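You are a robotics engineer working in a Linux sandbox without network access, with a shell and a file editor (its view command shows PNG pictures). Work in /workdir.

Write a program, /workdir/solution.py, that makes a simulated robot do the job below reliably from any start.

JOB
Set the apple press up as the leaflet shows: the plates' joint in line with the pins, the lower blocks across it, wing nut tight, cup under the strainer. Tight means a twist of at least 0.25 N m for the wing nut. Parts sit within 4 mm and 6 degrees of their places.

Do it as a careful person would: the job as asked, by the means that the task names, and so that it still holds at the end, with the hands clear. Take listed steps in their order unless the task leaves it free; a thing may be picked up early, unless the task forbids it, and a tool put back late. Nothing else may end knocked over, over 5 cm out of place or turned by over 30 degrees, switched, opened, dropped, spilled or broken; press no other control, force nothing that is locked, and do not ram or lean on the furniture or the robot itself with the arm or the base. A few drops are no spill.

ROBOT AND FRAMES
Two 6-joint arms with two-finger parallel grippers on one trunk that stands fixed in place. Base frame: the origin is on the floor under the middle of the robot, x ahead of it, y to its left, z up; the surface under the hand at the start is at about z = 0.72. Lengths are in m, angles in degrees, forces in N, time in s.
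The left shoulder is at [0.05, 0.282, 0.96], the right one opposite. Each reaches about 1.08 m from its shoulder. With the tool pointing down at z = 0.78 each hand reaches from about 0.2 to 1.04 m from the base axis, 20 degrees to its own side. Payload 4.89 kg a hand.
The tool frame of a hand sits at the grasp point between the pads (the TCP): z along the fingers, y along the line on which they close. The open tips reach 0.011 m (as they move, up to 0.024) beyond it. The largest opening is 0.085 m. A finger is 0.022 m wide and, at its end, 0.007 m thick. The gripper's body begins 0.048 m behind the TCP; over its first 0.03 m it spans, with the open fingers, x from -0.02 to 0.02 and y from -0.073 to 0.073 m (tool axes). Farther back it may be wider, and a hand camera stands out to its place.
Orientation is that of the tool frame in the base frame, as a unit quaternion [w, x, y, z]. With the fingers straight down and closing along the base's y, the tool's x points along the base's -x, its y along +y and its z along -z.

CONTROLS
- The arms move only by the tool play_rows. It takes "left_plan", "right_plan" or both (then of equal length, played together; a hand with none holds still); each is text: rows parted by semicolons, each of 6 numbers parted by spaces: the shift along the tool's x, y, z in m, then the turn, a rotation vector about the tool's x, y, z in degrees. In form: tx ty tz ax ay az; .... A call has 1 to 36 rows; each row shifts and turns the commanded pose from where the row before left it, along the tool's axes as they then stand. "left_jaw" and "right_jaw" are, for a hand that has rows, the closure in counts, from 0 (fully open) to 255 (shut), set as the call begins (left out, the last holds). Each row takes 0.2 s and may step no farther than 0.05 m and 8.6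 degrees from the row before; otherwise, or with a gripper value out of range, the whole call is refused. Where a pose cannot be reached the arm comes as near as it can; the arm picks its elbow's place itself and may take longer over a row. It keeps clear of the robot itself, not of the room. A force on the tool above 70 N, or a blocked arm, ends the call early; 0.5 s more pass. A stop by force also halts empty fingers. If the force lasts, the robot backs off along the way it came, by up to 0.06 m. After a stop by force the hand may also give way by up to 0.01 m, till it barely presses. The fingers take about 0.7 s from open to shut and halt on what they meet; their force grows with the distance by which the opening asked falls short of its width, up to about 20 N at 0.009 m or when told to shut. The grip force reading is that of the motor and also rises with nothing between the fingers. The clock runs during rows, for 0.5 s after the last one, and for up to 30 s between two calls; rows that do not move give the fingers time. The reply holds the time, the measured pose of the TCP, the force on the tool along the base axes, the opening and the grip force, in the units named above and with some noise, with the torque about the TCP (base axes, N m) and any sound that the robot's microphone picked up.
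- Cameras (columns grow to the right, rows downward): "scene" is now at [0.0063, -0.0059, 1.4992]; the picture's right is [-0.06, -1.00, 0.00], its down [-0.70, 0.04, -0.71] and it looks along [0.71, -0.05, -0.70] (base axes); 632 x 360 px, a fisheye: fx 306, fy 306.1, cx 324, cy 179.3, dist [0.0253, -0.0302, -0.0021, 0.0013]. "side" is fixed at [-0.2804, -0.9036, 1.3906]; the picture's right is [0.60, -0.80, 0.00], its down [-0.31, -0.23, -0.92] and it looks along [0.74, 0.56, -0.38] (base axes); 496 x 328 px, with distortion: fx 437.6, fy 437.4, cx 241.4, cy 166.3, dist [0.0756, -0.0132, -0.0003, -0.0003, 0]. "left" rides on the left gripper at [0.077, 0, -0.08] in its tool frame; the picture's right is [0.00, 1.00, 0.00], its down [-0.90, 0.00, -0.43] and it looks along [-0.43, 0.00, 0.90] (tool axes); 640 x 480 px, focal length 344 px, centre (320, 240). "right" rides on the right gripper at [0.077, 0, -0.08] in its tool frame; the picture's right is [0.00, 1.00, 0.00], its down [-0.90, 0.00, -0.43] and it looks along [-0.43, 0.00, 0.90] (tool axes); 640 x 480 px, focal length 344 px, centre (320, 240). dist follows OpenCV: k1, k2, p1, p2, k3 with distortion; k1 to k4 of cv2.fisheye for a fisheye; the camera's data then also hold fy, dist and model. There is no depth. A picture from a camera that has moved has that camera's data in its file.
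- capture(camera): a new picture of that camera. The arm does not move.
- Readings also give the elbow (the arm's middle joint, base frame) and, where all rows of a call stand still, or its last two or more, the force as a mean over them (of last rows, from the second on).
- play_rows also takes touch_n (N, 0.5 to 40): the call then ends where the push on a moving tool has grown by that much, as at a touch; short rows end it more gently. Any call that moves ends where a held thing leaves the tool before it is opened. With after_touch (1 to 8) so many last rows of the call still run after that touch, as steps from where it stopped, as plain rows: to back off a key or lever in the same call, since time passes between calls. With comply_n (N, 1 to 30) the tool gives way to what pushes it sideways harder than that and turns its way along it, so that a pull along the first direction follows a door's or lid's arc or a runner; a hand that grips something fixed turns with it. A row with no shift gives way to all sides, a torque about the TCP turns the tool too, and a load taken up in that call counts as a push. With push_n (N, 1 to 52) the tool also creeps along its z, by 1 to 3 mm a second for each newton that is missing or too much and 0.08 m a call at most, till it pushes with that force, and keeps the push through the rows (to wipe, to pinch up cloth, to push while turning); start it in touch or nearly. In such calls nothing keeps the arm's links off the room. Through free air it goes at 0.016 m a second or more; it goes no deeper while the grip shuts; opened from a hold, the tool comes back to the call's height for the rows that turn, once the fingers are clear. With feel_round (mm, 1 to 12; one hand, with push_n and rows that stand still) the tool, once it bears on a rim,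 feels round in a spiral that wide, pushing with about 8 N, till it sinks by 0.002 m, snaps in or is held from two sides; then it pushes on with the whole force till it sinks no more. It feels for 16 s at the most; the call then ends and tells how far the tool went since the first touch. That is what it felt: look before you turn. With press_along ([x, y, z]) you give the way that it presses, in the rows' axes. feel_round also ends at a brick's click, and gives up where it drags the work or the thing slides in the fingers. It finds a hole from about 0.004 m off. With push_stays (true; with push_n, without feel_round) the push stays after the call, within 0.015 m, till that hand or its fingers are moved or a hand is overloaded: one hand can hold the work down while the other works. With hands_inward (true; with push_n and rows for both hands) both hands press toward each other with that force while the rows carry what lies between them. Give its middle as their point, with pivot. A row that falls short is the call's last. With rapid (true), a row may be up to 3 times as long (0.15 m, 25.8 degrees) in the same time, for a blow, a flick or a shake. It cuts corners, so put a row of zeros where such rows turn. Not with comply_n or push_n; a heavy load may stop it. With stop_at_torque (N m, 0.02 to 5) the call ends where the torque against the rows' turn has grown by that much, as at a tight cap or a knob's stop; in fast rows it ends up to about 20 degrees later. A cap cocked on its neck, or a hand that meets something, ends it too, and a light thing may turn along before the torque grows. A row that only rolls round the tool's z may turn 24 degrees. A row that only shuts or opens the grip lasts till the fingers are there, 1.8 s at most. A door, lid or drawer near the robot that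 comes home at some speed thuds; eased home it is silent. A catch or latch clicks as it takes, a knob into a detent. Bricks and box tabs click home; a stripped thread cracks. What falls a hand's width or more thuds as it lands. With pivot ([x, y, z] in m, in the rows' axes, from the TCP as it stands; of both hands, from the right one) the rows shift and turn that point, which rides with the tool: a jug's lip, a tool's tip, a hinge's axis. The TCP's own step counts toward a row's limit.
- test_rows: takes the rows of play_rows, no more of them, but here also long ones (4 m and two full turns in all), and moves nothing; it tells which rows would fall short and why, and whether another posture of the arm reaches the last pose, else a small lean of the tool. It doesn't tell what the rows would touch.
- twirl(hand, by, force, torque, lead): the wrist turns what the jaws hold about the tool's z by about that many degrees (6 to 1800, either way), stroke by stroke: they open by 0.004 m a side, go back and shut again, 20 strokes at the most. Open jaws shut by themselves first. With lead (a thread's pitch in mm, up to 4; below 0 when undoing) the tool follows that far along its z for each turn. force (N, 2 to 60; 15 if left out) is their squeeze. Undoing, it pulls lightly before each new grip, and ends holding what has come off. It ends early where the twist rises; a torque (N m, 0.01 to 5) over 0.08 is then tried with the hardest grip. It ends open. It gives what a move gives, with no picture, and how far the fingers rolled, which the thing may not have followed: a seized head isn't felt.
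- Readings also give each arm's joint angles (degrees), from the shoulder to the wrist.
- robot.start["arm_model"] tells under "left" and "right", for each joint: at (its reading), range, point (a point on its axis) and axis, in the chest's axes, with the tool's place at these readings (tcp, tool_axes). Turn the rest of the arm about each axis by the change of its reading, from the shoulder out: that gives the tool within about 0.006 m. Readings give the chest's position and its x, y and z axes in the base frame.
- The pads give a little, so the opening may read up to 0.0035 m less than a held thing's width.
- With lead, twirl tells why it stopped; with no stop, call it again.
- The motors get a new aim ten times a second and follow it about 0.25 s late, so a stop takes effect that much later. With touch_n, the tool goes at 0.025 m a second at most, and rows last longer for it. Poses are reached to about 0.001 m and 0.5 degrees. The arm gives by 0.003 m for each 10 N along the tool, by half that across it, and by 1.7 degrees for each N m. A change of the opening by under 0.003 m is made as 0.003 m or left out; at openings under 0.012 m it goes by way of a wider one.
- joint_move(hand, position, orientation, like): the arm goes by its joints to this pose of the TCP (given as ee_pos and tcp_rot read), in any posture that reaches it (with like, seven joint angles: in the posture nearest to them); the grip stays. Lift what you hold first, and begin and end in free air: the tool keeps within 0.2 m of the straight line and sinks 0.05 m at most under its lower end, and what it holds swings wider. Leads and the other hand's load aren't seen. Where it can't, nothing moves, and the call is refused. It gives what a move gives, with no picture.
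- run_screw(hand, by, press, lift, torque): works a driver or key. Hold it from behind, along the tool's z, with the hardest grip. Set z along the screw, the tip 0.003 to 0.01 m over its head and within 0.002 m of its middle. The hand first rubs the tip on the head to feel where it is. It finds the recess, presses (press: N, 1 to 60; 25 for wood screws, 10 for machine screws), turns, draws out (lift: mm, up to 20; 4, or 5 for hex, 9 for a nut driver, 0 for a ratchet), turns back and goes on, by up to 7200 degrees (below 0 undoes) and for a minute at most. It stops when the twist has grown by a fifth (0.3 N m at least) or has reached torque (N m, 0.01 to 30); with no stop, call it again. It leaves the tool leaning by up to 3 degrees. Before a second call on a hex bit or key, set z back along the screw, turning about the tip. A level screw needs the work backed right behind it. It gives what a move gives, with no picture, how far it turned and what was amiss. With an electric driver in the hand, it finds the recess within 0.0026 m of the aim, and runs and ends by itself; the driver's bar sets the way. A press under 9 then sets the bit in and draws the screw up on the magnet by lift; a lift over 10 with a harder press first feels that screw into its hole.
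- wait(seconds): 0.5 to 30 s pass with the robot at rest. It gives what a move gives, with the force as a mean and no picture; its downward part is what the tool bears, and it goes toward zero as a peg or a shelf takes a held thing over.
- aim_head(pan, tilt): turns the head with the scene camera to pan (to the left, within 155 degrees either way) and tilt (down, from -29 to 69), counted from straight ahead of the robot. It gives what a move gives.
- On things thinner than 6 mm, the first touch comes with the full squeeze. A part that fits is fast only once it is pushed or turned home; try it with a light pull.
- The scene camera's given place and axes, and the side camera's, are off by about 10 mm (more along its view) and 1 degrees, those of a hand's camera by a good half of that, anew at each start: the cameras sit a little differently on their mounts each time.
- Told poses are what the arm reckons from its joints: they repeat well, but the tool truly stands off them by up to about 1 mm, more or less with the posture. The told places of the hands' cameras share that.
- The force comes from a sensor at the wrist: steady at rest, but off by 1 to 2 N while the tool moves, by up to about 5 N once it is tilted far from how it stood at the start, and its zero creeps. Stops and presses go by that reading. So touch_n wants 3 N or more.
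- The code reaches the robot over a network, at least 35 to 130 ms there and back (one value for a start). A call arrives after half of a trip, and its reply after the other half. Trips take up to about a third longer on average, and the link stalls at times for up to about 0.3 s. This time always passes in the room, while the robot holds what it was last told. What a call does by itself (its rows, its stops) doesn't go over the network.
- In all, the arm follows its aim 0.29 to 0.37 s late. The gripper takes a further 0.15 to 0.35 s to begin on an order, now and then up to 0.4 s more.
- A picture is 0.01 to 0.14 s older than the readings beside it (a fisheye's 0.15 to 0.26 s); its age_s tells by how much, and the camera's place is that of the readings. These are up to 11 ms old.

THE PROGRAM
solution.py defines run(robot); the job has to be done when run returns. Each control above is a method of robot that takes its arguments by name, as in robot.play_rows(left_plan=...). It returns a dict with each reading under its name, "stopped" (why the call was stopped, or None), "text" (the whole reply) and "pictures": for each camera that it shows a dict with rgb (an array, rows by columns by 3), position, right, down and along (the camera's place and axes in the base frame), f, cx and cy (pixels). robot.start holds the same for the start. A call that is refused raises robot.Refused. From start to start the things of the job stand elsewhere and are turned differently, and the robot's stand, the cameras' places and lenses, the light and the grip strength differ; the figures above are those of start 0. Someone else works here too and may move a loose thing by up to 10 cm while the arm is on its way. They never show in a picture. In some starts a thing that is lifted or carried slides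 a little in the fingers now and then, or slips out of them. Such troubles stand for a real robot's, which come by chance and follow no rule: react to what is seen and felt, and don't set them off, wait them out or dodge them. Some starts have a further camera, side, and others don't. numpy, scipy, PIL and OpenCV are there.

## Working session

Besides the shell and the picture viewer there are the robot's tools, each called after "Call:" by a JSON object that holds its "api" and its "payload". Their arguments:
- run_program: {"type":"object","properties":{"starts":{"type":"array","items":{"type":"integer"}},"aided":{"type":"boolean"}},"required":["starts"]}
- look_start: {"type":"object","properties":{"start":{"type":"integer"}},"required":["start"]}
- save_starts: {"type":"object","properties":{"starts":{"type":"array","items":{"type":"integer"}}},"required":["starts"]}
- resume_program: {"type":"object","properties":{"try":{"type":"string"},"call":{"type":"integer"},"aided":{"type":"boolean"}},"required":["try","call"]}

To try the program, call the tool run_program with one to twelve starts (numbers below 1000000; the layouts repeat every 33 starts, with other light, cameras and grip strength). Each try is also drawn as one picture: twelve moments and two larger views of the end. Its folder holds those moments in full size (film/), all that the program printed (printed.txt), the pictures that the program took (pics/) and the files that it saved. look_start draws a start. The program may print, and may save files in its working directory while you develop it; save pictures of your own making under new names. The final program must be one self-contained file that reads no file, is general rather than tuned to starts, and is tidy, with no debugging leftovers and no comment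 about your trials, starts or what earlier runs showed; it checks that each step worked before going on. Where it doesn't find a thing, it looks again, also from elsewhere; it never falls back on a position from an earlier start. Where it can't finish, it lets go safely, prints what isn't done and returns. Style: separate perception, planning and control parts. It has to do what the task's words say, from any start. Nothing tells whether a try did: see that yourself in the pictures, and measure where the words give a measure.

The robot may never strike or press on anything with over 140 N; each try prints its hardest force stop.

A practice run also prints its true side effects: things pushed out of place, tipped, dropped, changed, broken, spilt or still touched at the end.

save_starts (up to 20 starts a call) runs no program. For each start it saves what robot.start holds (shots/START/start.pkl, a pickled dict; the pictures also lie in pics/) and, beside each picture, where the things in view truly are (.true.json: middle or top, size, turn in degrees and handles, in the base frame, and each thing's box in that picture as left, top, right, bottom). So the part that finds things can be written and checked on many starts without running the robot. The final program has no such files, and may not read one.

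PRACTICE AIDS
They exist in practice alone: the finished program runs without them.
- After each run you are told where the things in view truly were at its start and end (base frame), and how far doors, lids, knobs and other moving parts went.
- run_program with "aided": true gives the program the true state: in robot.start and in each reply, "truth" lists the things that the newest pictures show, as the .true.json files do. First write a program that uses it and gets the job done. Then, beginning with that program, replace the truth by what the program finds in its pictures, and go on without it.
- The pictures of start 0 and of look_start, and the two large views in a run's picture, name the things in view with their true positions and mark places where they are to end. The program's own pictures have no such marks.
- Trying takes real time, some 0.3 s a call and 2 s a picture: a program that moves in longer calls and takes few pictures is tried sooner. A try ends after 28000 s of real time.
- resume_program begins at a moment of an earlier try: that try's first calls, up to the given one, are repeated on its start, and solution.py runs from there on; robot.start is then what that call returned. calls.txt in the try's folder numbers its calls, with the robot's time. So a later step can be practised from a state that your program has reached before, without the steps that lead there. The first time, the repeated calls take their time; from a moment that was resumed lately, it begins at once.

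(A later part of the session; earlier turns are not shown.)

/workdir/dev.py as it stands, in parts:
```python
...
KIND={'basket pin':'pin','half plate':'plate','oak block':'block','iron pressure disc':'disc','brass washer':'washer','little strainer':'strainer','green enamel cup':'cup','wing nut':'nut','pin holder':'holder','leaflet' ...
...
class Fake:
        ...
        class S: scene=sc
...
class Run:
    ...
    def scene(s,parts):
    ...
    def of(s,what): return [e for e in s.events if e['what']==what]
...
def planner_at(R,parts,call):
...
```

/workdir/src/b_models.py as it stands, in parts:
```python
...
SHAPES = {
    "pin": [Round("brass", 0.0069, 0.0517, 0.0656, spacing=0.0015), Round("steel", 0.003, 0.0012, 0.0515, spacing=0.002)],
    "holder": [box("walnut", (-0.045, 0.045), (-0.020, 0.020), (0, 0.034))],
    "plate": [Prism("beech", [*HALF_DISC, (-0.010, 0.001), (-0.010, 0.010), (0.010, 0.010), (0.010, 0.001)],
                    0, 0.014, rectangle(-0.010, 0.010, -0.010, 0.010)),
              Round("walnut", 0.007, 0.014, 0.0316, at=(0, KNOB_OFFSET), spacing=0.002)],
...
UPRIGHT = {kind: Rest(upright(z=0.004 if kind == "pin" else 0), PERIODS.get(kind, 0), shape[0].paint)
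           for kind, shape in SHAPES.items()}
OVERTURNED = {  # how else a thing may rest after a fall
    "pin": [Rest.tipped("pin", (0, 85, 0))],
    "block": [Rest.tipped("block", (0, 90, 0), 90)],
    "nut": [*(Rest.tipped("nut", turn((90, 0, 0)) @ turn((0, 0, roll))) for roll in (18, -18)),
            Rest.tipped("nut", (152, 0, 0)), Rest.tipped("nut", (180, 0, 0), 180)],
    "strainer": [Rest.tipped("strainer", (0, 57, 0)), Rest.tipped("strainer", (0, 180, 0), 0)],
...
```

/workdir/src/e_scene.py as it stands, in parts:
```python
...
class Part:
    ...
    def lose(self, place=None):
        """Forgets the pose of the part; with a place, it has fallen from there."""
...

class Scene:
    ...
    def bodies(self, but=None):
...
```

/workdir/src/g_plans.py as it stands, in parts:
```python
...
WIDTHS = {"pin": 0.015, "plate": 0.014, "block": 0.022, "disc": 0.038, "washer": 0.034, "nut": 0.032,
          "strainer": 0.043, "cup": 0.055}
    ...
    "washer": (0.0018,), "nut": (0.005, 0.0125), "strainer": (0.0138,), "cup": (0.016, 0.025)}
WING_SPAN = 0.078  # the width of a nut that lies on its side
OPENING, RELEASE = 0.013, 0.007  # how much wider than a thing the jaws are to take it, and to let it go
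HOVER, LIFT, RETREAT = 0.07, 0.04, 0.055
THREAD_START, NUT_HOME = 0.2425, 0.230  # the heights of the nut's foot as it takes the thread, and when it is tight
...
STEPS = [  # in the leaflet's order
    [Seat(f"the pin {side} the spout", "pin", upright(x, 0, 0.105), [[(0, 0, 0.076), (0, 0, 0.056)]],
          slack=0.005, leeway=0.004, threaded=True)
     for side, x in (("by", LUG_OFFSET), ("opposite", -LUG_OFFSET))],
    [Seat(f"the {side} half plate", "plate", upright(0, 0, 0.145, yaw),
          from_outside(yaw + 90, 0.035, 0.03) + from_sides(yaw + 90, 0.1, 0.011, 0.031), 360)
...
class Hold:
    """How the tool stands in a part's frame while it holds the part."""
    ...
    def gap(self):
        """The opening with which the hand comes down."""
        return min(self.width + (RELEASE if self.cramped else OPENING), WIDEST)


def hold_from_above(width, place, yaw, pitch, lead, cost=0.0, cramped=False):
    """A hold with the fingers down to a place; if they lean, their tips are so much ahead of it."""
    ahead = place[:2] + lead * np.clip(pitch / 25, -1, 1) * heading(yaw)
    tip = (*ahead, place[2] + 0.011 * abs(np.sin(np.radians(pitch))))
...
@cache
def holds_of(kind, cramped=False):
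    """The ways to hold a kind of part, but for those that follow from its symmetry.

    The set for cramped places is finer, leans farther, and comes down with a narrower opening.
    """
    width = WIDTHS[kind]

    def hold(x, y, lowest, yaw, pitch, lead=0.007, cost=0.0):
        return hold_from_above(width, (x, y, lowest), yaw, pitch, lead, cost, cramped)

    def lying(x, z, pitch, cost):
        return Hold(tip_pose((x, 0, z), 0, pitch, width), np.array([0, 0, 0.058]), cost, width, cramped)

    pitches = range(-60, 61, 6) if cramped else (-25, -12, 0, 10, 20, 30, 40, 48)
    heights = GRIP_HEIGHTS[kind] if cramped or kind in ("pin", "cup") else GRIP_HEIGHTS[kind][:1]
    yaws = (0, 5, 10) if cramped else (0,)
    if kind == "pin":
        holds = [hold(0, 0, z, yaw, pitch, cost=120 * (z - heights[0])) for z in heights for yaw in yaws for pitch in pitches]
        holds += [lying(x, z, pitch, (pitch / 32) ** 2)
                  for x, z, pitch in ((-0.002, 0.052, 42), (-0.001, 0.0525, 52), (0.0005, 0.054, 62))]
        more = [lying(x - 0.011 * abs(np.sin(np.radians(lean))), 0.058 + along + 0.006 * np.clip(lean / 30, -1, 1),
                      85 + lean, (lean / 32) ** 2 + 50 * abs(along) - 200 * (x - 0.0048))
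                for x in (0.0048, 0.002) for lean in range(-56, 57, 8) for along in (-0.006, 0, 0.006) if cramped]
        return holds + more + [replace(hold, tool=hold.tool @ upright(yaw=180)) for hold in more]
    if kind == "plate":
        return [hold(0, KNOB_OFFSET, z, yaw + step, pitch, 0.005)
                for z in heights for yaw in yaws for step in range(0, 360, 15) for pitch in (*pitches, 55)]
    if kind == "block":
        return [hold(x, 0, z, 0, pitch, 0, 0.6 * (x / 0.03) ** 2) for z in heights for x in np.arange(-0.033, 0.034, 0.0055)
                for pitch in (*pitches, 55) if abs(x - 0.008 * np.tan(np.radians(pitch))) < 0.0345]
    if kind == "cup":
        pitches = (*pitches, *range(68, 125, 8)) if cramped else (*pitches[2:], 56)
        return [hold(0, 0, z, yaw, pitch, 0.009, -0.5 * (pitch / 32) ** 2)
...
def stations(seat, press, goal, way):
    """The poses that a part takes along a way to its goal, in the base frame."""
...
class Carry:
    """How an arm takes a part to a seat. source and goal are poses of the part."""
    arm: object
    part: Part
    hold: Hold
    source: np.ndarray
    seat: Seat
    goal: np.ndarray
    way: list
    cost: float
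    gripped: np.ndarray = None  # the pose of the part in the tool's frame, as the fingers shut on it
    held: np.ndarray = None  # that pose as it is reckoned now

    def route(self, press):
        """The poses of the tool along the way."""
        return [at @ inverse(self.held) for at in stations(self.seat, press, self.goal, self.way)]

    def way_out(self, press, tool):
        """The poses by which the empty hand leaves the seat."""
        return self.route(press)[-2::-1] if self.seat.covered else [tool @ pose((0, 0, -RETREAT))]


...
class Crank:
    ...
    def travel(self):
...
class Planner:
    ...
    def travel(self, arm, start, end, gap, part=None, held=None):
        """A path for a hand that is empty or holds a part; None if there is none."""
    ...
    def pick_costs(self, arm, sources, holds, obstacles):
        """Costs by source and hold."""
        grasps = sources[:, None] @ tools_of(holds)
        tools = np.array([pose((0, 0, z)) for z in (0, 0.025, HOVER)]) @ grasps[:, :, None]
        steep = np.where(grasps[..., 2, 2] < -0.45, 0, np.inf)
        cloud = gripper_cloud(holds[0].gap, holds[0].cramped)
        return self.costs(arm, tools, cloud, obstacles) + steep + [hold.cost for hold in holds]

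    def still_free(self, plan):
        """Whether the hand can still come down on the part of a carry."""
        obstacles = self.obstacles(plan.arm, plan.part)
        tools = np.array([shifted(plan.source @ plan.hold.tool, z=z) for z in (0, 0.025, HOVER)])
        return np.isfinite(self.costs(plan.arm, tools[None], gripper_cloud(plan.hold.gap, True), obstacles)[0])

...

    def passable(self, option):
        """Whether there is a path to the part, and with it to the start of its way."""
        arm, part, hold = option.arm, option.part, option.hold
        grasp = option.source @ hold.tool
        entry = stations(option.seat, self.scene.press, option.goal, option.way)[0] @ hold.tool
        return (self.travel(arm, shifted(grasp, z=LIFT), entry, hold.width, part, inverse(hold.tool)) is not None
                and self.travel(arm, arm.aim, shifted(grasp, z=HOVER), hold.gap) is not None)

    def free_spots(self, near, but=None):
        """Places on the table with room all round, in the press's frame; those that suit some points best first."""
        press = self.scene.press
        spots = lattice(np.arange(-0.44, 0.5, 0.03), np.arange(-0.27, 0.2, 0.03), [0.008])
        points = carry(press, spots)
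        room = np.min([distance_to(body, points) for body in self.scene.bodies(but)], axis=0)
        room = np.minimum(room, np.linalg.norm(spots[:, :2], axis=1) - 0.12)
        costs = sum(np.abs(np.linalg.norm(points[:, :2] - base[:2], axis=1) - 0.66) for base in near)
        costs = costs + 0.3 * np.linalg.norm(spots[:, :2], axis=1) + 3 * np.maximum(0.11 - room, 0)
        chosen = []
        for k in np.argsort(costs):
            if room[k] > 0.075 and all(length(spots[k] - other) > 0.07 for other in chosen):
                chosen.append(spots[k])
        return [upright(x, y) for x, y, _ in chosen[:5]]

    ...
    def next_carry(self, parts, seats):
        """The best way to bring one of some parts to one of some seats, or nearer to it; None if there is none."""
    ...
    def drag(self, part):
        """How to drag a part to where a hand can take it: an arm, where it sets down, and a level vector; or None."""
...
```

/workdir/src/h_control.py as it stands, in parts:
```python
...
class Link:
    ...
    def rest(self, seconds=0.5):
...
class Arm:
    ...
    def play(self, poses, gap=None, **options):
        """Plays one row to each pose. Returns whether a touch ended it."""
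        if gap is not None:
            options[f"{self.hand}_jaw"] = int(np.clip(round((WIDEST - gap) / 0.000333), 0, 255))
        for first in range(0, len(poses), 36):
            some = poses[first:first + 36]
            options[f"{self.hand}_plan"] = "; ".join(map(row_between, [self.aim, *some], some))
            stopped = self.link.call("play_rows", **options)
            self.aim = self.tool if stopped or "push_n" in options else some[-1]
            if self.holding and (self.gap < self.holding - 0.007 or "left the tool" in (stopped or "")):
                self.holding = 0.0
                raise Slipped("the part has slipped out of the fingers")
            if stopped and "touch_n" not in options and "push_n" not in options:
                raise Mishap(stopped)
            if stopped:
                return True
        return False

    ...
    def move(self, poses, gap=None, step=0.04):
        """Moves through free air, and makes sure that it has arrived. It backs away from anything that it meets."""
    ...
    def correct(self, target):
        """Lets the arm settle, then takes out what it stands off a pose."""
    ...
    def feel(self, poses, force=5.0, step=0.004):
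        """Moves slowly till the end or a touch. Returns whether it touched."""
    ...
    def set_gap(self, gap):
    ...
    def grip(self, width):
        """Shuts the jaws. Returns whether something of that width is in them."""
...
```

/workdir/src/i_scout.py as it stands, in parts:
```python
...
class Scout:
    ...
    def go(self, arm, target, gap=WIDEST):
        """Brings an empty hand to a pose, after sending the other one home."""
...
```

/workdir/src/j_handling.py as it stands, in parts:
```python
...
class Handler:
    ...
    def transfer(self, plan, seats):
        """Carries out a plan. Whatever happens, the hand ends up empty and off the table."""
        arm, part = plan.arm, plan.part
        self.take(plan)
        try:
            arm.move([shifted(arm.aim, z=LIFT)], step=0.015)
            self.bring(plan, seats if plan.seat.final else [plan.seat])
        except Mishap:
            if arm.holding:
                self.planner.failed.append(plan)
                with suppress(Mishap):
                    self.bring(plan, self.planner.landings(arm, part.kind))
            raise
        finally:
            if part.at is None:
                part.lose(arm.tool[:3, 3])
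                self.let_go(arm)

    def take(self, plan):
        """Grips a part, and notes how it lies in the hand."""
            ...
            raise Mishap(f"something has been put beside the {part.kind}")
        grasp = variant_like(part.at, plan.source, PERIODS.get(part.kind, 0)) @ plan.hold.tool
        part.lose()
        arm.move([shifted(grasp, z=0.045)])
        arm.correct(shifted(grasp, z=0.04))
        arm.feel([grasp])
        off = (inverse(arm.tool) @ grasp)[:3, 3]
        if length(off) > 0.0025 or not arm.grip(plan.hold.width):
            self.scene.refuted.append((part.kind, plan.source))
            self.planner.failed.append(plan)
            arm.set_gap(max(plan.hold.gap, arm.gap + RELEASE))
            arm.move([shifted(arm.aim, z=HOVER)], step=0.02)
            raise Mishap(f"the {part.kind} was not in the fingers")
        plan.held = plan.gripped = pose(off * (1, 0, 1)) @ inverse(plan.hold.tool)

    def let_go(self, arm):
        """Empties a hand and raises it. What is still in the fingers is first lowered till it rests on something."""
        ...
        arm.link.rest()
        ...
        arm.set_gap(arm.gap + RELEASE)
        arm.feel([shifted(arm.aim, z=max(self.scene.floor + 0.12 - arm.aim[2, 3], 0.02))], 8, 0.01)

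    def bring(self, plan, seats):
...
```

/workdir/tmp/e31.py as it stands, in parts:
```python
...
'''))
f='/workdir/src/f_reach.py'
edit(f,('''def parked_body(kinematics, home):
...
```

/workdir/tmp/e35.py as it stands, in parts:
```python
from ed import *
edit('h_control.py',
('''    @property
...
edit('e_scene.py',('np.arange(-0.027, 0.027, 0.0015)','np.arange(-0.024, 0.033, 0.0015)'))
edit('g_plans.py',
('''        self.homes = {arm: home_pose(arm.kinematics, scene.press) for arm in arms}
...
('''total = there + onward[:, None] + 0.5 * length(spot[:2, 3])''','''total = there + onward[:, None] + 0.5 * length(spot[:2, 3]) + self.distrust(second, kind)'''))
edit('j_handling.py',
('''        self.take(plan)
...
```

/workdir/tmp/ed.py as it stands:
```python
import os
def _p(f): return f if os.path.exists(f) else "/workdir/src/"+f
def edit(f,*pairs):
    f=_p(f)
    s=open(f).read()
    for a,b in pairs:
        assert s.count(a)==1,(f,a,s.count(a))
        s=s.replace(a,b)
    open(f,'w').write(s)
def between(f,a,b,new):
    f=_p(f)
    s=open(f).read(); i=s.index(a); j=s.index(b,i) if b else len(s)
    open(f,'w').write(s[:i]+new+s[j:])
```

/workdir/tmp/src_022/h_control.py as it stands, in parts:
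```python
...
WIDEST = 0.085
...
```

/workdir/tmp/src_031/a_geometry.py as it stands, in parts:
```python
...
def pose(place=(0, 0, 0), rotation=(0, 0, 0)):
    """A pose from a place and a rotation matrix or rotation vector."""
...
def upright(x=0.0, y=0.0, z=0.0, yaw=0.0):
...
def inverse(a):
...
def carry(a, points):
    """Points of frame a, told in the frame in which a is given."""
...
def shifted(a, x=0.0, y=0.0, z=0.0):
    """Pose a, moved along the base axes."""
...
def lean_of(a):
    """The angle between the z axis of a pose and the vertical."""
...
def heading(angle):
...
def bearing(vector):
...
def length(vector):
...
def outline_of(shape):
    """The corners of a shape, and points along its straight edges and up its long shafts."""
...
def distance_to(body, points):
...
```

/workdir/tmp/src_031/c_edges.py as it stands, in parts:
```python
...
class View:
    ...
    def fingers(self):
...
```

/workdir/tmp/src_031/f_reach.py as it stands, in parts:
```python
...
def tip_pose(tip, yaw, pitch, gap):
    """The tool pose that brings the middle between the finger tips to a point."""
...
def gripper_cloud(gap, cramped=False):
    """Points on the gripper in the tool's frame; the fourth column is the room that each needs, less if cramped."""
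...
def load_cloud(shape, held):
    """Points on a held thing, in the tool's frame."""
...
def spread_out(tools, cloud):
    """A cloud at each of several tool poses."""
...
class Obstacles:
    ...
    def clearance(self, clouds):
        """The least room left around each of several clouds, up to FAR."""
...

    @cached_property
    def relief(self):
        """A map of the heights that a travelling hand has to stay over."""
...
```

View /workdir/tmp/o.png

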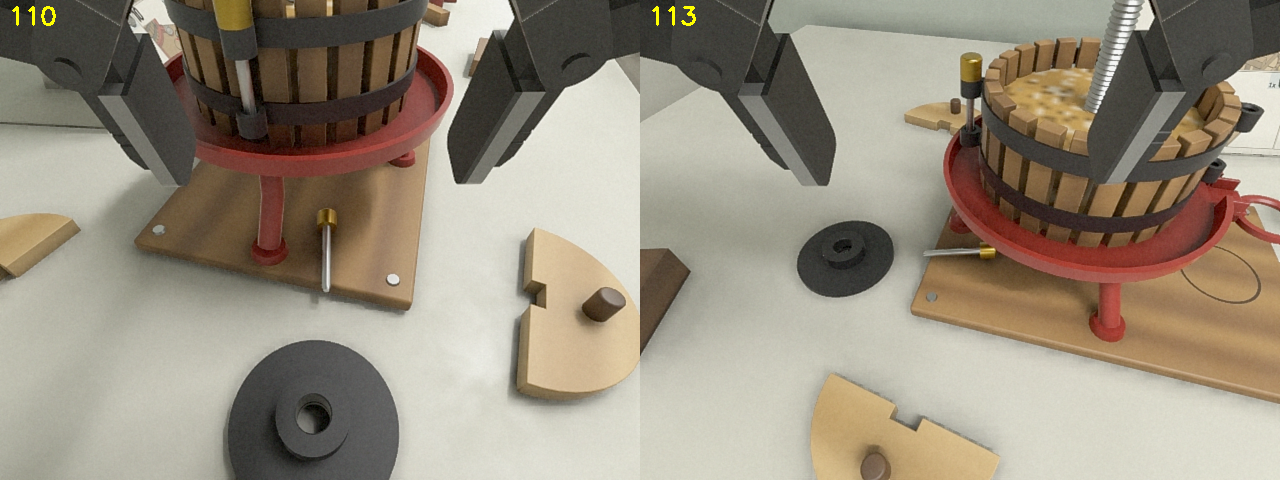

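```bash
cd /workdir; cat tmp/bench.py | head -60; ls tmp/*.py | wc -l; ls -t tmp/*.py | head -40 | tr '\n' ' '; grep -l "next_carry" tmp/*.py; ls runs | sed 's/_start.*//' | uniq -c | tr '\n' ' '
```

```text
"""replays the searches for fallen parts"""
import sys; sys.path.insert(0,'/workdir')
from dev import *
import dev,functools,multiprocessing as mp
cv2.setNumThreads(1)
@functools.lru_cache(1)
def run_of(n): return Run(n)
def prepare(it):
    R=run_of(it['run']); e=next(e for e in R.of('detect') if e['call']==it['call']); S=R.scene(e['parts']); V=[R.view(i) for i in e['views']]
    for p,f in zip(S.parts,e['fallen']): p.fell_from=(p.last if p.last is not None else p.at[:3,3]) if f else None
    A=Area(np.eye(4),(0,0),(1,1),1); A.frame,A.size,A.cell=e['area']; part=S.parts[it['index']]
    g=[x for x in R.of('let_go') if x['call']<it['call'] and not (it['run'][:3]=='027' and it['kind']=='pin' and 'left the tool' in str([y[2].get('stopped') for y in R.log[x['call']-2:x['call']+1]]))]
    first=[x for x in R.of('search') if x['call']<it['call'] and x['kind']==it['kind'] and (not g or x['call']>g[-1]['call'])]
    if first and first[0]['parts'][it['index']][2] is not None: part.fell_from=first[0]['parts'][it['index']][2]
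    return R,e,S,V,A,part
def work(it):
    R,e,S,V,A,part=prepare(it); kind=it['kind']; t0=time.time(); rec=[]; old=dev.sight_resting
    def s2(views,k,*a,**kw):
        r=old(views,k,*a,**kw)
        if k==kind: rec.append((r,len(views)))
        return r
    seats=next(([s for s in st if all(p.seat is not s for p in S.parts)] for st in STEPS if st[0].kind==kind and any(all(p.seat is not s for p in S.parts) for s in st)),[])
    dev.sight_resting=s2
    guesses=[*[S.press@s.at for s in seats],*S.seeds_aloft(V,part)]
    S.detect(V,A,[S.parts[i] for i in e['doubted']],[(kind,at) for at in guesses]); dev.sight_resting=old
    def err(at): return 1e3*min([length(carry(at,middle_of(SHAPES[kind]))-x['centre']) for x in it['truth']]+[9])
    others=[carry(p.at,middle_of(SHAPES[kind])) for p in S.parts if p.kind==kind and p is not part and p.at is not None]
    rec=[(r,n) for r,n in rec if all(length(carry(r.at,middle_of(SHAPES[kind]))-o)>.015 for o in others)]
    fmt=lambda x:'-' if x is None else f'{x[0].score:.2f}(s{x[0].support:.2f} c{x[0].colour:.2f} n{x[1]} z{(x[0].at[2,3]-S.floor)*1e3:.0f} l{lean_of(x[0].at):.0f} e{err(x[0].at):.0f})'
    good=max((x for x in rec if err(x[0].at)<8),key=lambda x:x[0].score,default=None); bad=max((x for x in rec if err(x[0].at)>=8),key=lambda x:x[0].score,default=None)
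    got=None if part.at is None else err(part.at)
    return got,f"{it['run'][:3]}_{it['run'][9:]}:{it['call']} {kind} t{it['truth'][0].get('tilt',0) if it['truth'] else '?'} got {got and round(got)} | {fmt(good)} | {fmt(bad)} {time.time()-t0:.0f}s"
if __name__=='__main__':
    items=pickle.load(open('/workdir/tmp/fall.pkl','rb'))
    if len(sys.argv)>1 and sys.argv[1]!='all': items=[it for it in items if any(a==it['kind'] or a==f"{it['run'][:3]}_{it['run'][9:]}:{it['call']}" for a in sys.argv[1].split(','))]
    with mp.Pool(2) as P: res=P.map(work,items,2)
    for got,line in res:
        if got is None or got>3.5 or len(sys.argv)>2: print(line)
    print('good',sum(g is not None and g<=3.5 for g,_ in res),'near',sum(g is not None and 3.5<g<8 for g,_ in res),'false',sum(g is not None and g>=8 for g,_ in res),'none',sum(g is None for g,_ in res))
92
tmp/e35.py tmp/t79.py tmp/t78.py tmp/t77.py tmp/astray.py tmp/e4.py tmp/stack.py tmp/discrel.py tmp/q.py tmp/blk.py tmp/e3.py tmp/nutq.py tmp/nutp.py tmp/e2.py tmp/ed.py tmp/nutu.py tmp/e1.py tmp/t6.py tmp/cupb.py tmp/cupe.py tmp/cupu.py tmp/t5.py tmp/t1.py tmp/t4.py tmp/t3.py tmp/t2.py tmp/e5.py tmp/bench.py tmp/w2.py tmp/bshow.py tmp/mkfall.py tmp/drops.py tmp/w1.py tmp/e33.py tmp/e32.py tmp/p4.py tmp/p3.py tmp/p2.py tmp/e31.py tmp/c2.py tmp/b6.py
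tmp/b8.py
tmp/b9.py
tmp/ed_drag.py
tmp/nutp.py
tmp/s2.py
tmp/t6.py
      1 002       1 004       1 005       1 006       1 007       1 008       1 009       1 010       1 011       1 012       1 013       1 014       1 015       1 016       1 017       1 018       3 019       2 020       4 021      12 022       1 023      12 024      12 025      12 026      12 027       4 028      12 029       6 030      12 031      12 032       6 033      12 034      12 036 
```

```bash
cd /workdir; grep -h "examine" runs/*/debug.txt | wc -l; for f in runs/*/debug.txt; do grep -H "search .* True" $f | grep -v None | awk -F'] \\[' '{print}' | sed 's/runs.//; s/.debug.txt//' | sed -E 's/True \[[0-9, ]*\]//' ; done | awk '{k=$1; sub(/:.*/,"",k); key=k $3; if(!(key in s)){s[key]=1; print}}' | cut -c1-110 | tail -150
```

```text
177
024_start10:[145] search plate  [-386.  -45.   -1.] [ 0.  0. 94.]
025_start10:[231] search block  [390.  69.  -0.] [  -0.    0. -104.]
025_start14:[70] search pin  [-358.  -62.    3.] [-0.  0. 90.]
025_start14:[285] search plate  [-238. -118.   -0.] [  0.  -0. -93.]
025_start15:[170] search block  [606.  14.   0.] [  -0.    0. -147.]
025_start15:[406] search strainer  [  45. -183.   -0.] [ 0.  0. 90.]
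025_start16:[96] search pin  [-232.  -81.    3.] [ 80.  55. -87.]
025_start16:[296] search disc  [-191.  133.   -0.] [-0.  0. 91.]
025_start16:[343] search washer  [418.  11.  -0.] [ 0.  0. 90.]
025_start17:[152] search pin  [-57. -48. 148.] [-73.  60.  80.]
025_start27:[138] search pin  [ 87.   0. 104.] [ 0. -0. -0.]
026_start30:[164] search pin  [-339.  -83.    4.] [ 0. -0. 90.]
026_start9:[93] search pin  [-204. -117.    4.] [ 44.  77. -30.]
027_start0:[195] search block  [226. -52.  -1.] [ 0.  0. 85.]
027_start0:[454] search strainer  [133. 103.   0.] [ 0. -0. 89.]
027_start11:[110] search pin  [-128.  -30.    3.] [ 113.   16. -123.]
027_start11:[216] search plate  [-159.  -77.   11.] [ -0.  -0. -38.]
027_start15:[218] search block  [188. -17.   0.] [  -0.    0. -142.]
027_start15:[373] search washer  [ 434. -171.   -0.] [ 0.  0. 90.]
027_start15:[473] search strainer  [ 393. -159.   -0.] [ 0.  0. 90.]
027_start20:[159] search plate  [ 124. -106.   11.] [ 0. -0.  0.]
027_start20:[423] search nut  [ 484. -131.   -0.] [   0.    0. -126.]
027_start24:[82] search pin  [ 56. -50. 148.] [-58.  70.  63.]
027_start26:[76] search pin  [-156.  -20.   14.] [ 15.  84. -16.]
027_start28:[147] search plate  [ -52. -102.    0.] [  0.   0. 125.]
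027_start29:[275] search block  [239. -23.  -0.] [  -0.    0. -158.]
027_start30:[145] search pin  [ 30.  57. 148.] [ 39.  78. -43.]
027_start31:[181] search plate  [-167. -205.    0.] [  0.   0. -48.]
027_start31:[257] search block  [437. -37.   0.] [  0.   0. 128.]
027_start32:[214] search block  [376. 100.   0.] [   0.   -0. -101.]
027_start32:[386] search washer  [ 258. -108.    0.] [ 0. -0. 90.]
027_start9:[131] search pin  [ 70.  67. 148.] [ 67.  65. -73.]
027_start9:[438] search block  [ 472. -191.   -0.] [  -0.    0. -151.]
028_start1:[85] search nut  [ 116. -130.   14.] [ 74. -75. -92.]
028_start20:[88] search nut  [225. -71.  -1.] [  -0.   -0. -103.]
028_start3:[103] search nut  [ 642. -165.   14.] [ 24. 102.  93.]
028_start3:[244] search strainer  [303. 159.  -1.] [-0.  0. 90.]
028_start5:[90] search nut  [ -43. -198.   15.] [ 90. -11.  15.]
029_start34:[263] search block  [ 140. -235.   -1.] [   0.    0. -168.]
029_start34:[429] search strainer  [242. -78.  20.] [  0. 180.   0.]
029_start36:[257] search block  [296.  40.  -1.] [   0.   -0. -121.]
029_start36:[430] search nut  [ 257. -139.   -2.] [ -0.  -0. 139.]
029_start37:[298] search disc  [-274. -225.   -0.] [ 0.  0. 90.]
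029_start38:[173] search plate  [-100. -207.   -1.] [ 0.  0. -3.]
029_start40:[75] search pin  [-343.  -63.    2.] [-84.  52.  88.]
029_start40:[505] search cup  [272. -46.  -1.] [-0. -0. 89.]
029_start44:[171] search plate  [ -63. -195.   -1.] [ -0.   0. -26.]
030_start13:[84] search strainer  [ 772. -300.   11.] [ 44.  45. -81.]
030_start13:[218] search cup  [329.  71.  24.] [-17.  84.  19.]
030_start20:[90] search strainer  [244. 244.  -1.] [ 0.  0. 90.]
030_start20:[263] search cup  [338. 223.  23.] [-41.  77.  64.]
030_start22:[117] search strainer  [513. 103.  10.] [  78.  -10. -151.]
030_start22:[382] search cup  [239. 129.  15.] [ 5. 85. -6.]
030_start25:[142] search strainer  [818. 117.  17.] [ 52.  55. -83.]
030_start3:[92] search strainer  [259. 169.  -1.] [ 0. -0. 90.]
030_start8:[80] search strainer  [213. 217.  20.] [-127.  127.    0.]
031_start47:[197] search plate  [  22. -234.   -1.] [  0.  -0. 101.]
031_start49:[433] search strainer  [354. 111.  -2.] [ 0. -0. 90.]
031_start49:[481] search cup  [ 434. -142.   -1.] [-0. -0. 90.]
031_start51:[239] search block  [230.  24.  -1.] [-0. -0. 93.]
031_start53:[344] search nut  [-22.  78.  24.] [-11.  88. 122.]
032_start53:[156] search plate  [-157.   89.    7.] [ -8.  -4. 152.]
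032_start53:[314] search disc  [-294.  184.   -1.] [ 0. -0. 89.]
032_start59:[379] search nut  [ -86. -236.   30.] [-165.   70.    1.]
032_start63:[342] search washer  [ 314. -179.   -1.] [ 0. -0. 90.]
032_start66:[81] search pin  [-283.   60.    2.] [-3. 85.  3.]
032_start66:[395] search washer  [233.  52.  -1.] [ 0. -0. 90.]
032_start66:[515] search cup  [129. -77.  34.] [-104.   31.  112.]
032_start67:[237] search block  [293.  77.  -1.] [   0.   -0. -144.]
033_start52:[252] search block  [ 126. -100.   11.] [ 3. -1. -6.]
033_start55:[240] search block  [348.   9.  -0.] [ -0.   0. 153.]
033_start63:[161] search plate  [-352.  140.   -1.] [  -0.    0. -102.]
033_start63:[360] search block  [  5. -33. 181.] [0. 0. 8.]
034_start70:[74] search pin  [-144.   89.    3.] [ 16.  73. -27.]
034_start70:[418] search nut  [152. -85.  26.] [ 90. -39. -71.]
034_start72:[75] search pin  [-332.   52.    3.] [-0.  0. 90.]
034_start72:[343] search disc  [-528.  -63.   -0.] [-0. -0. 92.]
034_start72:[401] search washer  [ 47. 160.  -0.] [ 0. -0. 90.]
034_start74:[283] search block  [520. 111.  -0.] [   0.   -2. -143.]
034_start75:[71] search pin  [-207.   34.    3.] [-0. -0. 90.]
034_start75:[158] search plate  [-338. -144.   -1.] [-0.  0. 31.]
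034_start75:[266] search block  [ 228. -165.   -1.] [  -0.    0. -159.]
034_start79:[332] search disc  [-178.   -3.   -1.] [-0. -0. 91.]
036_start84:[113] search pin  [-116.  -48.   14.] [-10.  85.  11.]
036_start86:[203] search block  [ 254. -208.   -1.] [ -0.  -0. 113.]
036_start86:[517] search strainer  [256. 100.  -2.] [ 0.  0. 90.]
036_start86:[565] search cup  [407.  74.  -1.] [ 0. -0. 90.]
036_start87:[258] search block  [ 340. -175.   -1.] [ -1.  -3. 175.]
036_start87:[309] search disc  [-198.  196.   -1.] [-0.  0. 91.]
```

```bash
cd /workdir; cp -r src tmp/src_036; cat > tmp/cover.py <<'E'
"""cover.py KIND N [rmin rmax]: share of fallen poses near the press for which there is a plan"""
import sys; sys.path.insert(0,'/workdir')
from dev import *
import functools,multiprocessing as mp
cv2.setNumThreads(1)
RUNS=[f'036_start{k}' for k in (77,80,81,82,83,85,86,87,88,89,90)]
@functools.lru_cache(12)
def base(run,kind):
    R=Run(run); e=next(e for e in R.of('take') if e['kind']==kind); 
    L=R.log; R.log=[L[0]]+[None]*(len(L)-1); last=next(x for x in L[e['call']::-1] if x[0]!='capture' and 'refused' not in x[2]); R.log[1]=last
    return R,e
def sample(kind,k,rmin,rmax):
    rng=np.random.default_rng(k); R,e=base(RUNS[k%len(RUNS)],kind); S,P,arms=planner_at(R,e['parts'],1)
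    for a in arms: a.aim=P.homes[a]
    part=min((p for p in S.parts if p.kind==kind),key=lambda p:length(p.at[:3,3]-e['source'][:3,3])); part.at=None
    rests=OVERTURNED['pin'] if kind=='pin' else [UPRIGHT[kind]]*2+OVERTURNED.get(kind,[])
    while True:
        r=np.sqrt(rng.uniform(rmin**2,rmax**2)); xy=r*heading(rng.uniform(0,360)); rest=rests[rng.integers(len(rests))]
        on=-.11<xy[0]<.2 and abs(xy[1])<.105
        at=S.press@upright(*xy,.01*on,rng.uniform(0,360))@rest.at
        pts=carry(at,outline_of(SHAPES[kind]))
        if min(distance_to(b,pts+(0,0,.0005)).min() for b in S.bodies())>0: break
    part.at=at; part.fell_from=at[:3,3]
    seats=next([s for s in st if all(p.seat is not s for p in S.parts)] for st in STEPS if st[0].kind==kind and any(all(p.seat is not s for p in S.parts) for s in st))
    return S,P,part,seats,xy,r
def work(a):
    kind,k,rmin,rmax=a; S,P,part,seats,xy,r=sample(*a); t=time.time()
    plan=P.next_carry([part],seats); res='none'
    if plan: res='direct' if plan.seat.final else 'staged'
    elif P.drag(part): res='drag'
    return res,f'{k} r{r*1e3:.0f} a{bearing(xy):.0f} lean{lean_of(part.at):.0f} {res} '+(f"{plan.arm.hand} {plan.cost:.1f} w{plan.hold.width} {'cr' if plan.hold.cramped else ''} lift {np.round(getattr(plan,'lift',0),3)}" if plan else '')+f' {time.time()-t:.0f}s',r
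if __name__=='__main__':
    rmin,rmax=map(float,sys.argv[3:5]) if len(sys.argv)>4 else (.06,.16)
    for kind in sys.argv[1].split(','):
        with mp.Pool(2) as Q: res=Q.map(work,[(kind,k,rmin,rmax) for k in range(int(sys.argv[2]))],1)
        if 'v' in sys.argv:
            for _,l,r in sorted(res,key=lambda x:x[2]): print(l)
        print(kind,{k:sum(r[0]==k for r in res) for k in ('direct','staged','drag','none')},flush=True)
E
time python tmp/cover.py pin 44 .06 .16 v
```

```text
Still running in the background as job /tmp/bash_jobs.1000/d70d0e090980 (pid 12922).
```

```bash
cd /workdir; cat > tmp/e37.py <<'E'
from ed import *
edit('g_plans.py',
('''WING_SPAN = 0.078  # the width of a nut that lies on its side
''','''WING_SPAN = 0.078  # the width of a nut that lies on its side
SHAFT_WIDTH = 0.0065
'''),
('''        return min(self.width + (RELEASE if self.cramped else OPENING), WIDEST)
''','''        return min(self.width + (RELEASE if self.cramped else OPENING), WIDEST)

    def short_of(self, grasps, distance):
        """Poses on the way to some grasps: above them, or in a cramped place back along the fingers."""
        return grasps @ pose((0, 0, -1.3 * distance)) if self.cramped else pose((0, 0, distance)) @ grasps
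'''),
('''    def lying(x, z, pitch, cost):
        return Hold(tip_pose((x, 0, z), 0, pitch, width), np.array([0, 0, 0.058]), cost, width, cramped)

''',''),
('''        holds = [hold(0, 0, z, yaw, pitch, cost=120 * (z - heights[0])) for z in heights for yaw in yaws for pitch in pitches]
        holds += [lying(x, z, pitch, (pitch / 32) ** 2)
                  for x, z, pitch in ((-0.002, 0.052, 42), (-0.001, 0.0525, 52), (0.0005, 0.054, 62))]
        more = [lying(x - 0.011 * abs(np.sin(np.radians(lean))), 0.058 + along + 0.006 * np.clip(lean / 30, -1, 1),
                      85 + lean, (lean / 32) ** 2 + 50 * abs(along) - 200 * (x - 0.0048))
                for x in (0.0048, 0.002) for lean in range(-56, 57, 8) for along in (-0.006, 0, 0.006) if cramped]
        return holds + more + [replace(hold, tool=hold.tool @ upright(yaw=180)) for hold in more]
''','''        return [hold(0, 0, z, yaw, pitch, cost=120 * (z - heights[0]))
                for z in heights for yaw in yaws for pitch in pitches] + lying_pin_holds(cramped)
'''),
('''@cache
def holds_of(''','''def lying_pin_holds(cramped):
    """The holds on a pin that lies with its x axis down: by its head, and in a cramped place by its shaft too."""
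    def hold(x, z, pitch, cost, middle=0.058, width=WIDTHS["pin"]):
        return Hold(tip_pose((x, 0, z), 0, pitch, width), np.array([0, 0, middle]), cost, width, cramped)

    holds = [hold(x, z, pitch, (pitch / 32) ** 2)
             for x, z, pitch in ((-0.002, 0.052, 42), (-0.001, 0.0525, 52), (0.0005, 0.054, 62))]
    places = [(0.0048, 0.058, 0, WIDTHS["pin"]), (0.002, 0.058, 0.56, WIDTHS["pin"]),
              (0.0035, 0.034, 1.5, SHAFT_WIDTH), (0.0023, 0.018, 2, SHAFT_WIDTH)]
    more = [hold(x - 0.011 * abs(np.sin(np.radians(lean))), middle + along + 0.006 * np.clip(lean / 30, -1, 1),
                 85 + lean, cost + (lean / 32) ** 2 + 50 * abs(along), middle, width)
            for x, middle, cost, width in places for lean in range(-56, 57, 8) for along in (-0.006, 0, 0.006) if cramped]
    return holds + more + [replace(hold, tool=hold.tool @ upright(yaw=180)) for hold in more]


@cache
def holds_of('''),
('''    gripped: np.ndarray = None  # the pose''','''    lift: np.ndarray = None  # the shift that takes the part clear of where it lay
    gripped: np.ndarray = None  # the pose'''),
('''        tools = np.array([pose((0, 0, z)) for z in (0, 0.025, HOVER)]) @ grasps[:, :, None]
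''','''        tools = np.stack([holds[0].short_of(grasps, distance) for distance in (0, 0.025, HOVER)], axis=2)
'''),
('''        tools = np.array([shifted(plan.source @ plan.hold.tool, z=z) for z in (0, 0.025, HOVER)])
''','''        tools = np.array([plan.hold.short_of(plan.source @ plan.hold.tool, distance) for distance in (0, 0.025, HOVER)])
'''))
between('g_plans.py','    def passable(self, option):','    def free_spots','''    def passable(self, option):
        """Whether there is a path to the part, and with it to the start of its way. Settles how the part is lifted."""
        arm, part, hold = option.arm, option.part, option.hold
        grasp, held = option.source @ hold.tool, inverse(hold.tool)
        entry = stations(option.seat, self.scene.press, option.goal, option.way)[0] @ hold.tool
        hover, hand, obstacles = hold.short_of(grasp, HOVER), gripper_cloud(hold.gap, True), self.obstacles(arm, part)
        if not obstacles.leave_room(hand, [hover]) or self.travel(arm, arm.aim, hover, hold.gap) is None:
            return False
        loaded = np.vstack([hand, load_cloud(SHAPES[part.kind], held)])
        slants = [[grasp @ pose((0, 0, -back)) for back in np.arange(0.02, far, 0.02)] for far in (0.07, 0.11, 0.15)]
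        for way in [[shifted(grasp, z=LIFT)], *slants]:
            if obstacles.leave_room(loaded, way) and self.travel(arm, way[-1], entry, hold.width, part, held) is not None:
                option.lift = (way[-1] - grasp)[:3, 3]
                return True
        return False

''')
edit('f_reach.py',('''    @cached_property
    def relief''','''    def leave_room(self, cloud, tools):
        """Whether a cloud is clear at some tool poses, and nothing hangs over it at the last."""
        tools = np.array([*tools, *(shifted(tools[-1], z=z) for z in np.arange(0.012, 0.1, 0.012))])
        return self.clearance(spread_out(tools, cloud)).min() > 0

    @cached_property
    def relief'''))
edit('j_handling.py',
('arm.move([shifted(arm.aim, z=LIFT)], step=0.015)','arm.move([shifted(arm.aim, *plan.lift)], step=0.015)'),
('''        arm, part = plan.arm, plan.part
        self.scout.go(arm, shifted(plan.source @ plan.hold.tool, z=HOVER), plan.hold.gap)
''','''        arm, part, hold = plan.arm, plan.part, plan.hold
        self.scout.go(arm, hold.short_of(plan.source @ hold.tool, HOVER), hold.gap)
'''),
('PERIODS.get(part.kind, 0)) @ plan.hold.tool\n        part.lose()','PERIODS.get(part.kind, 0)) @ hold.tool\n        part.lose()'),
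('''        arm.move([shifted(grasp, z=0.045)])
        arm.correct(shifted(grasp, z=0.04))
''','''        arm.move([hold.short_of(grasp, 0.045)])
        arm.correct(hold.short_of(grasp, 0.04))
'''),
('not arm.grip(plan.hold.width):\n            self.scene','not arm.grip(hold.width):\n            self.scene'),
('''            arm.set_gap(max(plan.hold.gap, arm.gap + RELEASE))
            arm.move([shifted(arm.aim, z=HOVER)], step=0.02)
''','''            arm.set_gap(max(hold.gap, arm.gap + RELEASE))
            arm.move([hold.short_of(grasp, HOVER)], step=0.02)
'''),
('@ inverse(plan.hold.tool)\n\n    def let_go','@ inverse(hold.tool)\n\n    def let_go'),
('''        arm.feel([shifted(arm.aim, z=max(self.scene.floor + 0.12 - arm.aim[2, 3], 0.02))], 8, 0.01)
''','''        if arm.feel([shifted(arm.aim, z=max(self.scene.floor + 0.12 - arm.aim[2, 3], 0.02))], 8, 0.01):
            arm.feel([shifted(arm.aim, z=-0.008), arm.aim @ pose((0, 0, -RETREAT))], 8, 0.01)
'''))
edit('h_control.py',('self.gap < self.holding - 0.007 or','self.gap < max(self.holding - 0.007, 0.0015) or'))
E
cd tmp && python e37.py; sleep 200; cat /tmp/bash_jobs.1000/d70d0e090980/stdout
```

```text
(no output)
```

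```bash
cat /tmp/bash_jobs.1000/d70d0e090980/std*; ps aux | grep cover | head
```

```text
agent    13290  0.0  0.0   4320  2652 ?        S    11:20   0:00 grep cover
```

```bash
kill -- -$(cat /tmp/bash_jobs.1000/d70d0e090980/pid); cd /workdir; cat > tmp/c1.py <<'E'
import sys; sys.path.insert(0,'/workdir/tmp')
from cover import *
import faulthandler; faulthandler.dump_traceback_later(100,exit=True)
for k in range(6): print(work(('pin',k,.06,.16))[1],flush=True)
E
OMP_NUM_THREADS=1 python tmp/c1.py
```

```text
0 r133 a97 lean85 direct right 5.9 w0.015 cr lift [0.   0.   0.04] 10sTimeout (0:01:40)!
Thread 0x00007f425f91e780 (most recent call first):
  File "<string>", line 1278 in clearance
  File "<string>", line 1663 in costs
  File "<string>", line 1673 in pick_costs
  File "<string>", line 1843 in <genexpr>
  File "<string>", line 1843 in drag
  File "/workdir/tmp/cover.py", line 30 in work
  File "/workdir/tmp/c1.py", line 4 in <module>
```

```bash
cd /workdir; ls; wc -l src/*; cat tmp/cover.py; cat tmp/c1.py
```

```text
__pycache__
ba.py
build.py
dev.py
lib0.py
lib1.py
mv.py
pics
recorder.py
runs
shots
solution.py
src
start0
tmp
   252 src/a_geometry.py
   122 src/b_models.py
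   209 src/c_edges.py
   149 src/d_search.py
   405 src/e_scene.py
   215 src/f_reach.py
   584 src/g_plans.py
   156 src/h_control.py
   190 src/i_scout.py
   245 src/j_handling.py
    95 src/k_job.py
  2622 total
"""cover.py KIND N [rmin rmax]: share of fallen poses near the press for which there is a plan"""
import sys; sys.path.insert(0,'/workdir')
from dev import *
import functools,multiprocessing as mp
cv2.setNumThreads(1)
RUNS=[f'036_start{k}' for k in (77,80,81,82,83,85,86,87,88,89,90)]
@functools.lru_cache(12)
def base(run,kind):
    R=Run(run); e=next(e for e in R.of('take') if e['kind']==kind); 
    L=R.log; R.log=[L[0]]+[None]*(len(L)-1); last=next(x for x in L[e['call']::-1] if x[0]!='capture' and 'refused' not in x[2]); R.log[1]=last
    return R,e
def sample(kind,k,rmin,rmax):
    rng=np.random.default_rng(k); R,e=base(RUNS[k%len(RUNS)],kind); S,P,arms=planner_at(R,e['parts'],1)
    for a in arms: a.aim=P.homes[a]
    part=min((p for p in S.parts if p.kind==kind),key=lambda p:length(p.at[:3,3]-e['source'][:3,3])); part.at=None
    rests=OVERTURNED['pin'] if kind=='pin' else [UPRIGHT[kind]]*2+OVERTURNED.get(kind,[])
    while True:
        r=np.sqrt(rng.uniform(rmin**2,rmax**2)); xy=r*heading(rng.uniform(0,360)); rest=rests[rng.integers(len(rests))]
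        on=-.11<xy[0]<.2 and abs(xy[1])<.105
        at=S.press@upright(*xy,.01*on,rng.uniform(0,360))@rest.at
        pts=carry(at,outline_of(SHAPES[kind]))
        if min(distance_to(b,pts+(0,0,.0005)).min() for b in S.bodies())>0: break
    part.at=at; part.fell_from=at[:3,3]
    seats=next([s for s in st if all(p.seat is not s for p in S.parts)] for st in STEPS if st[0].kind==kind and any(all(p.seat is not s for p in S.parts) for s in st))
    return S,P,part,seats,xy,r
def work(a):
    kind,k,rmin,rmax=a; S,P,part,seats,xy,r=sample(*a); t=time.time()
    plan=P.next_carry([part],seats); res='none'
    if plan: res='direct' if plan.seat.final else 'staged'
    elif P.drag(part): res='drag'
    return res,f'{k} r{r*1e3:.0f} a{bearing(xy):.0f} lean{lean_of(part.at):.0f} {res} '+(f"{plan.arm.hand} {plan.cost:.1f} w{plan.hold.width} {'cr' if plan.hold.cramped else ''} lift {np.round(getattr(plan,'lift',0),3)}" if plan else '')+f' {time.time()-t:.0f}s',r
if __name__=='__main__':
    rmin,rmax=map(float,sys.argv[3:5]) if len(sys.argv)>4 else (.06,.16)
    for kind in sys.argv[1].split(','):
        with mp.Pool(2) as Q: res=Q.map(work,[(kind,k,rmin,rmax) for k in range(int(sys.argv[2]))],1)
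        if 'v' in sys.argv:
            for _,l,r in sorted(res,key=lambda x:x[2]): print(l)
        print(kind,{k:sum(r[0]==k for r in res) for k in ('direct','staged','drag','none')},flush=True)
import sys; sys.path.insert(0,'/workdir/tmp')
from cover import *
import faulthandler; faulthandler.dump_traceback_later(100,exit=True)
for k in range(6): print(work(('pin',k,.06,.16))[1],flush=True)
```

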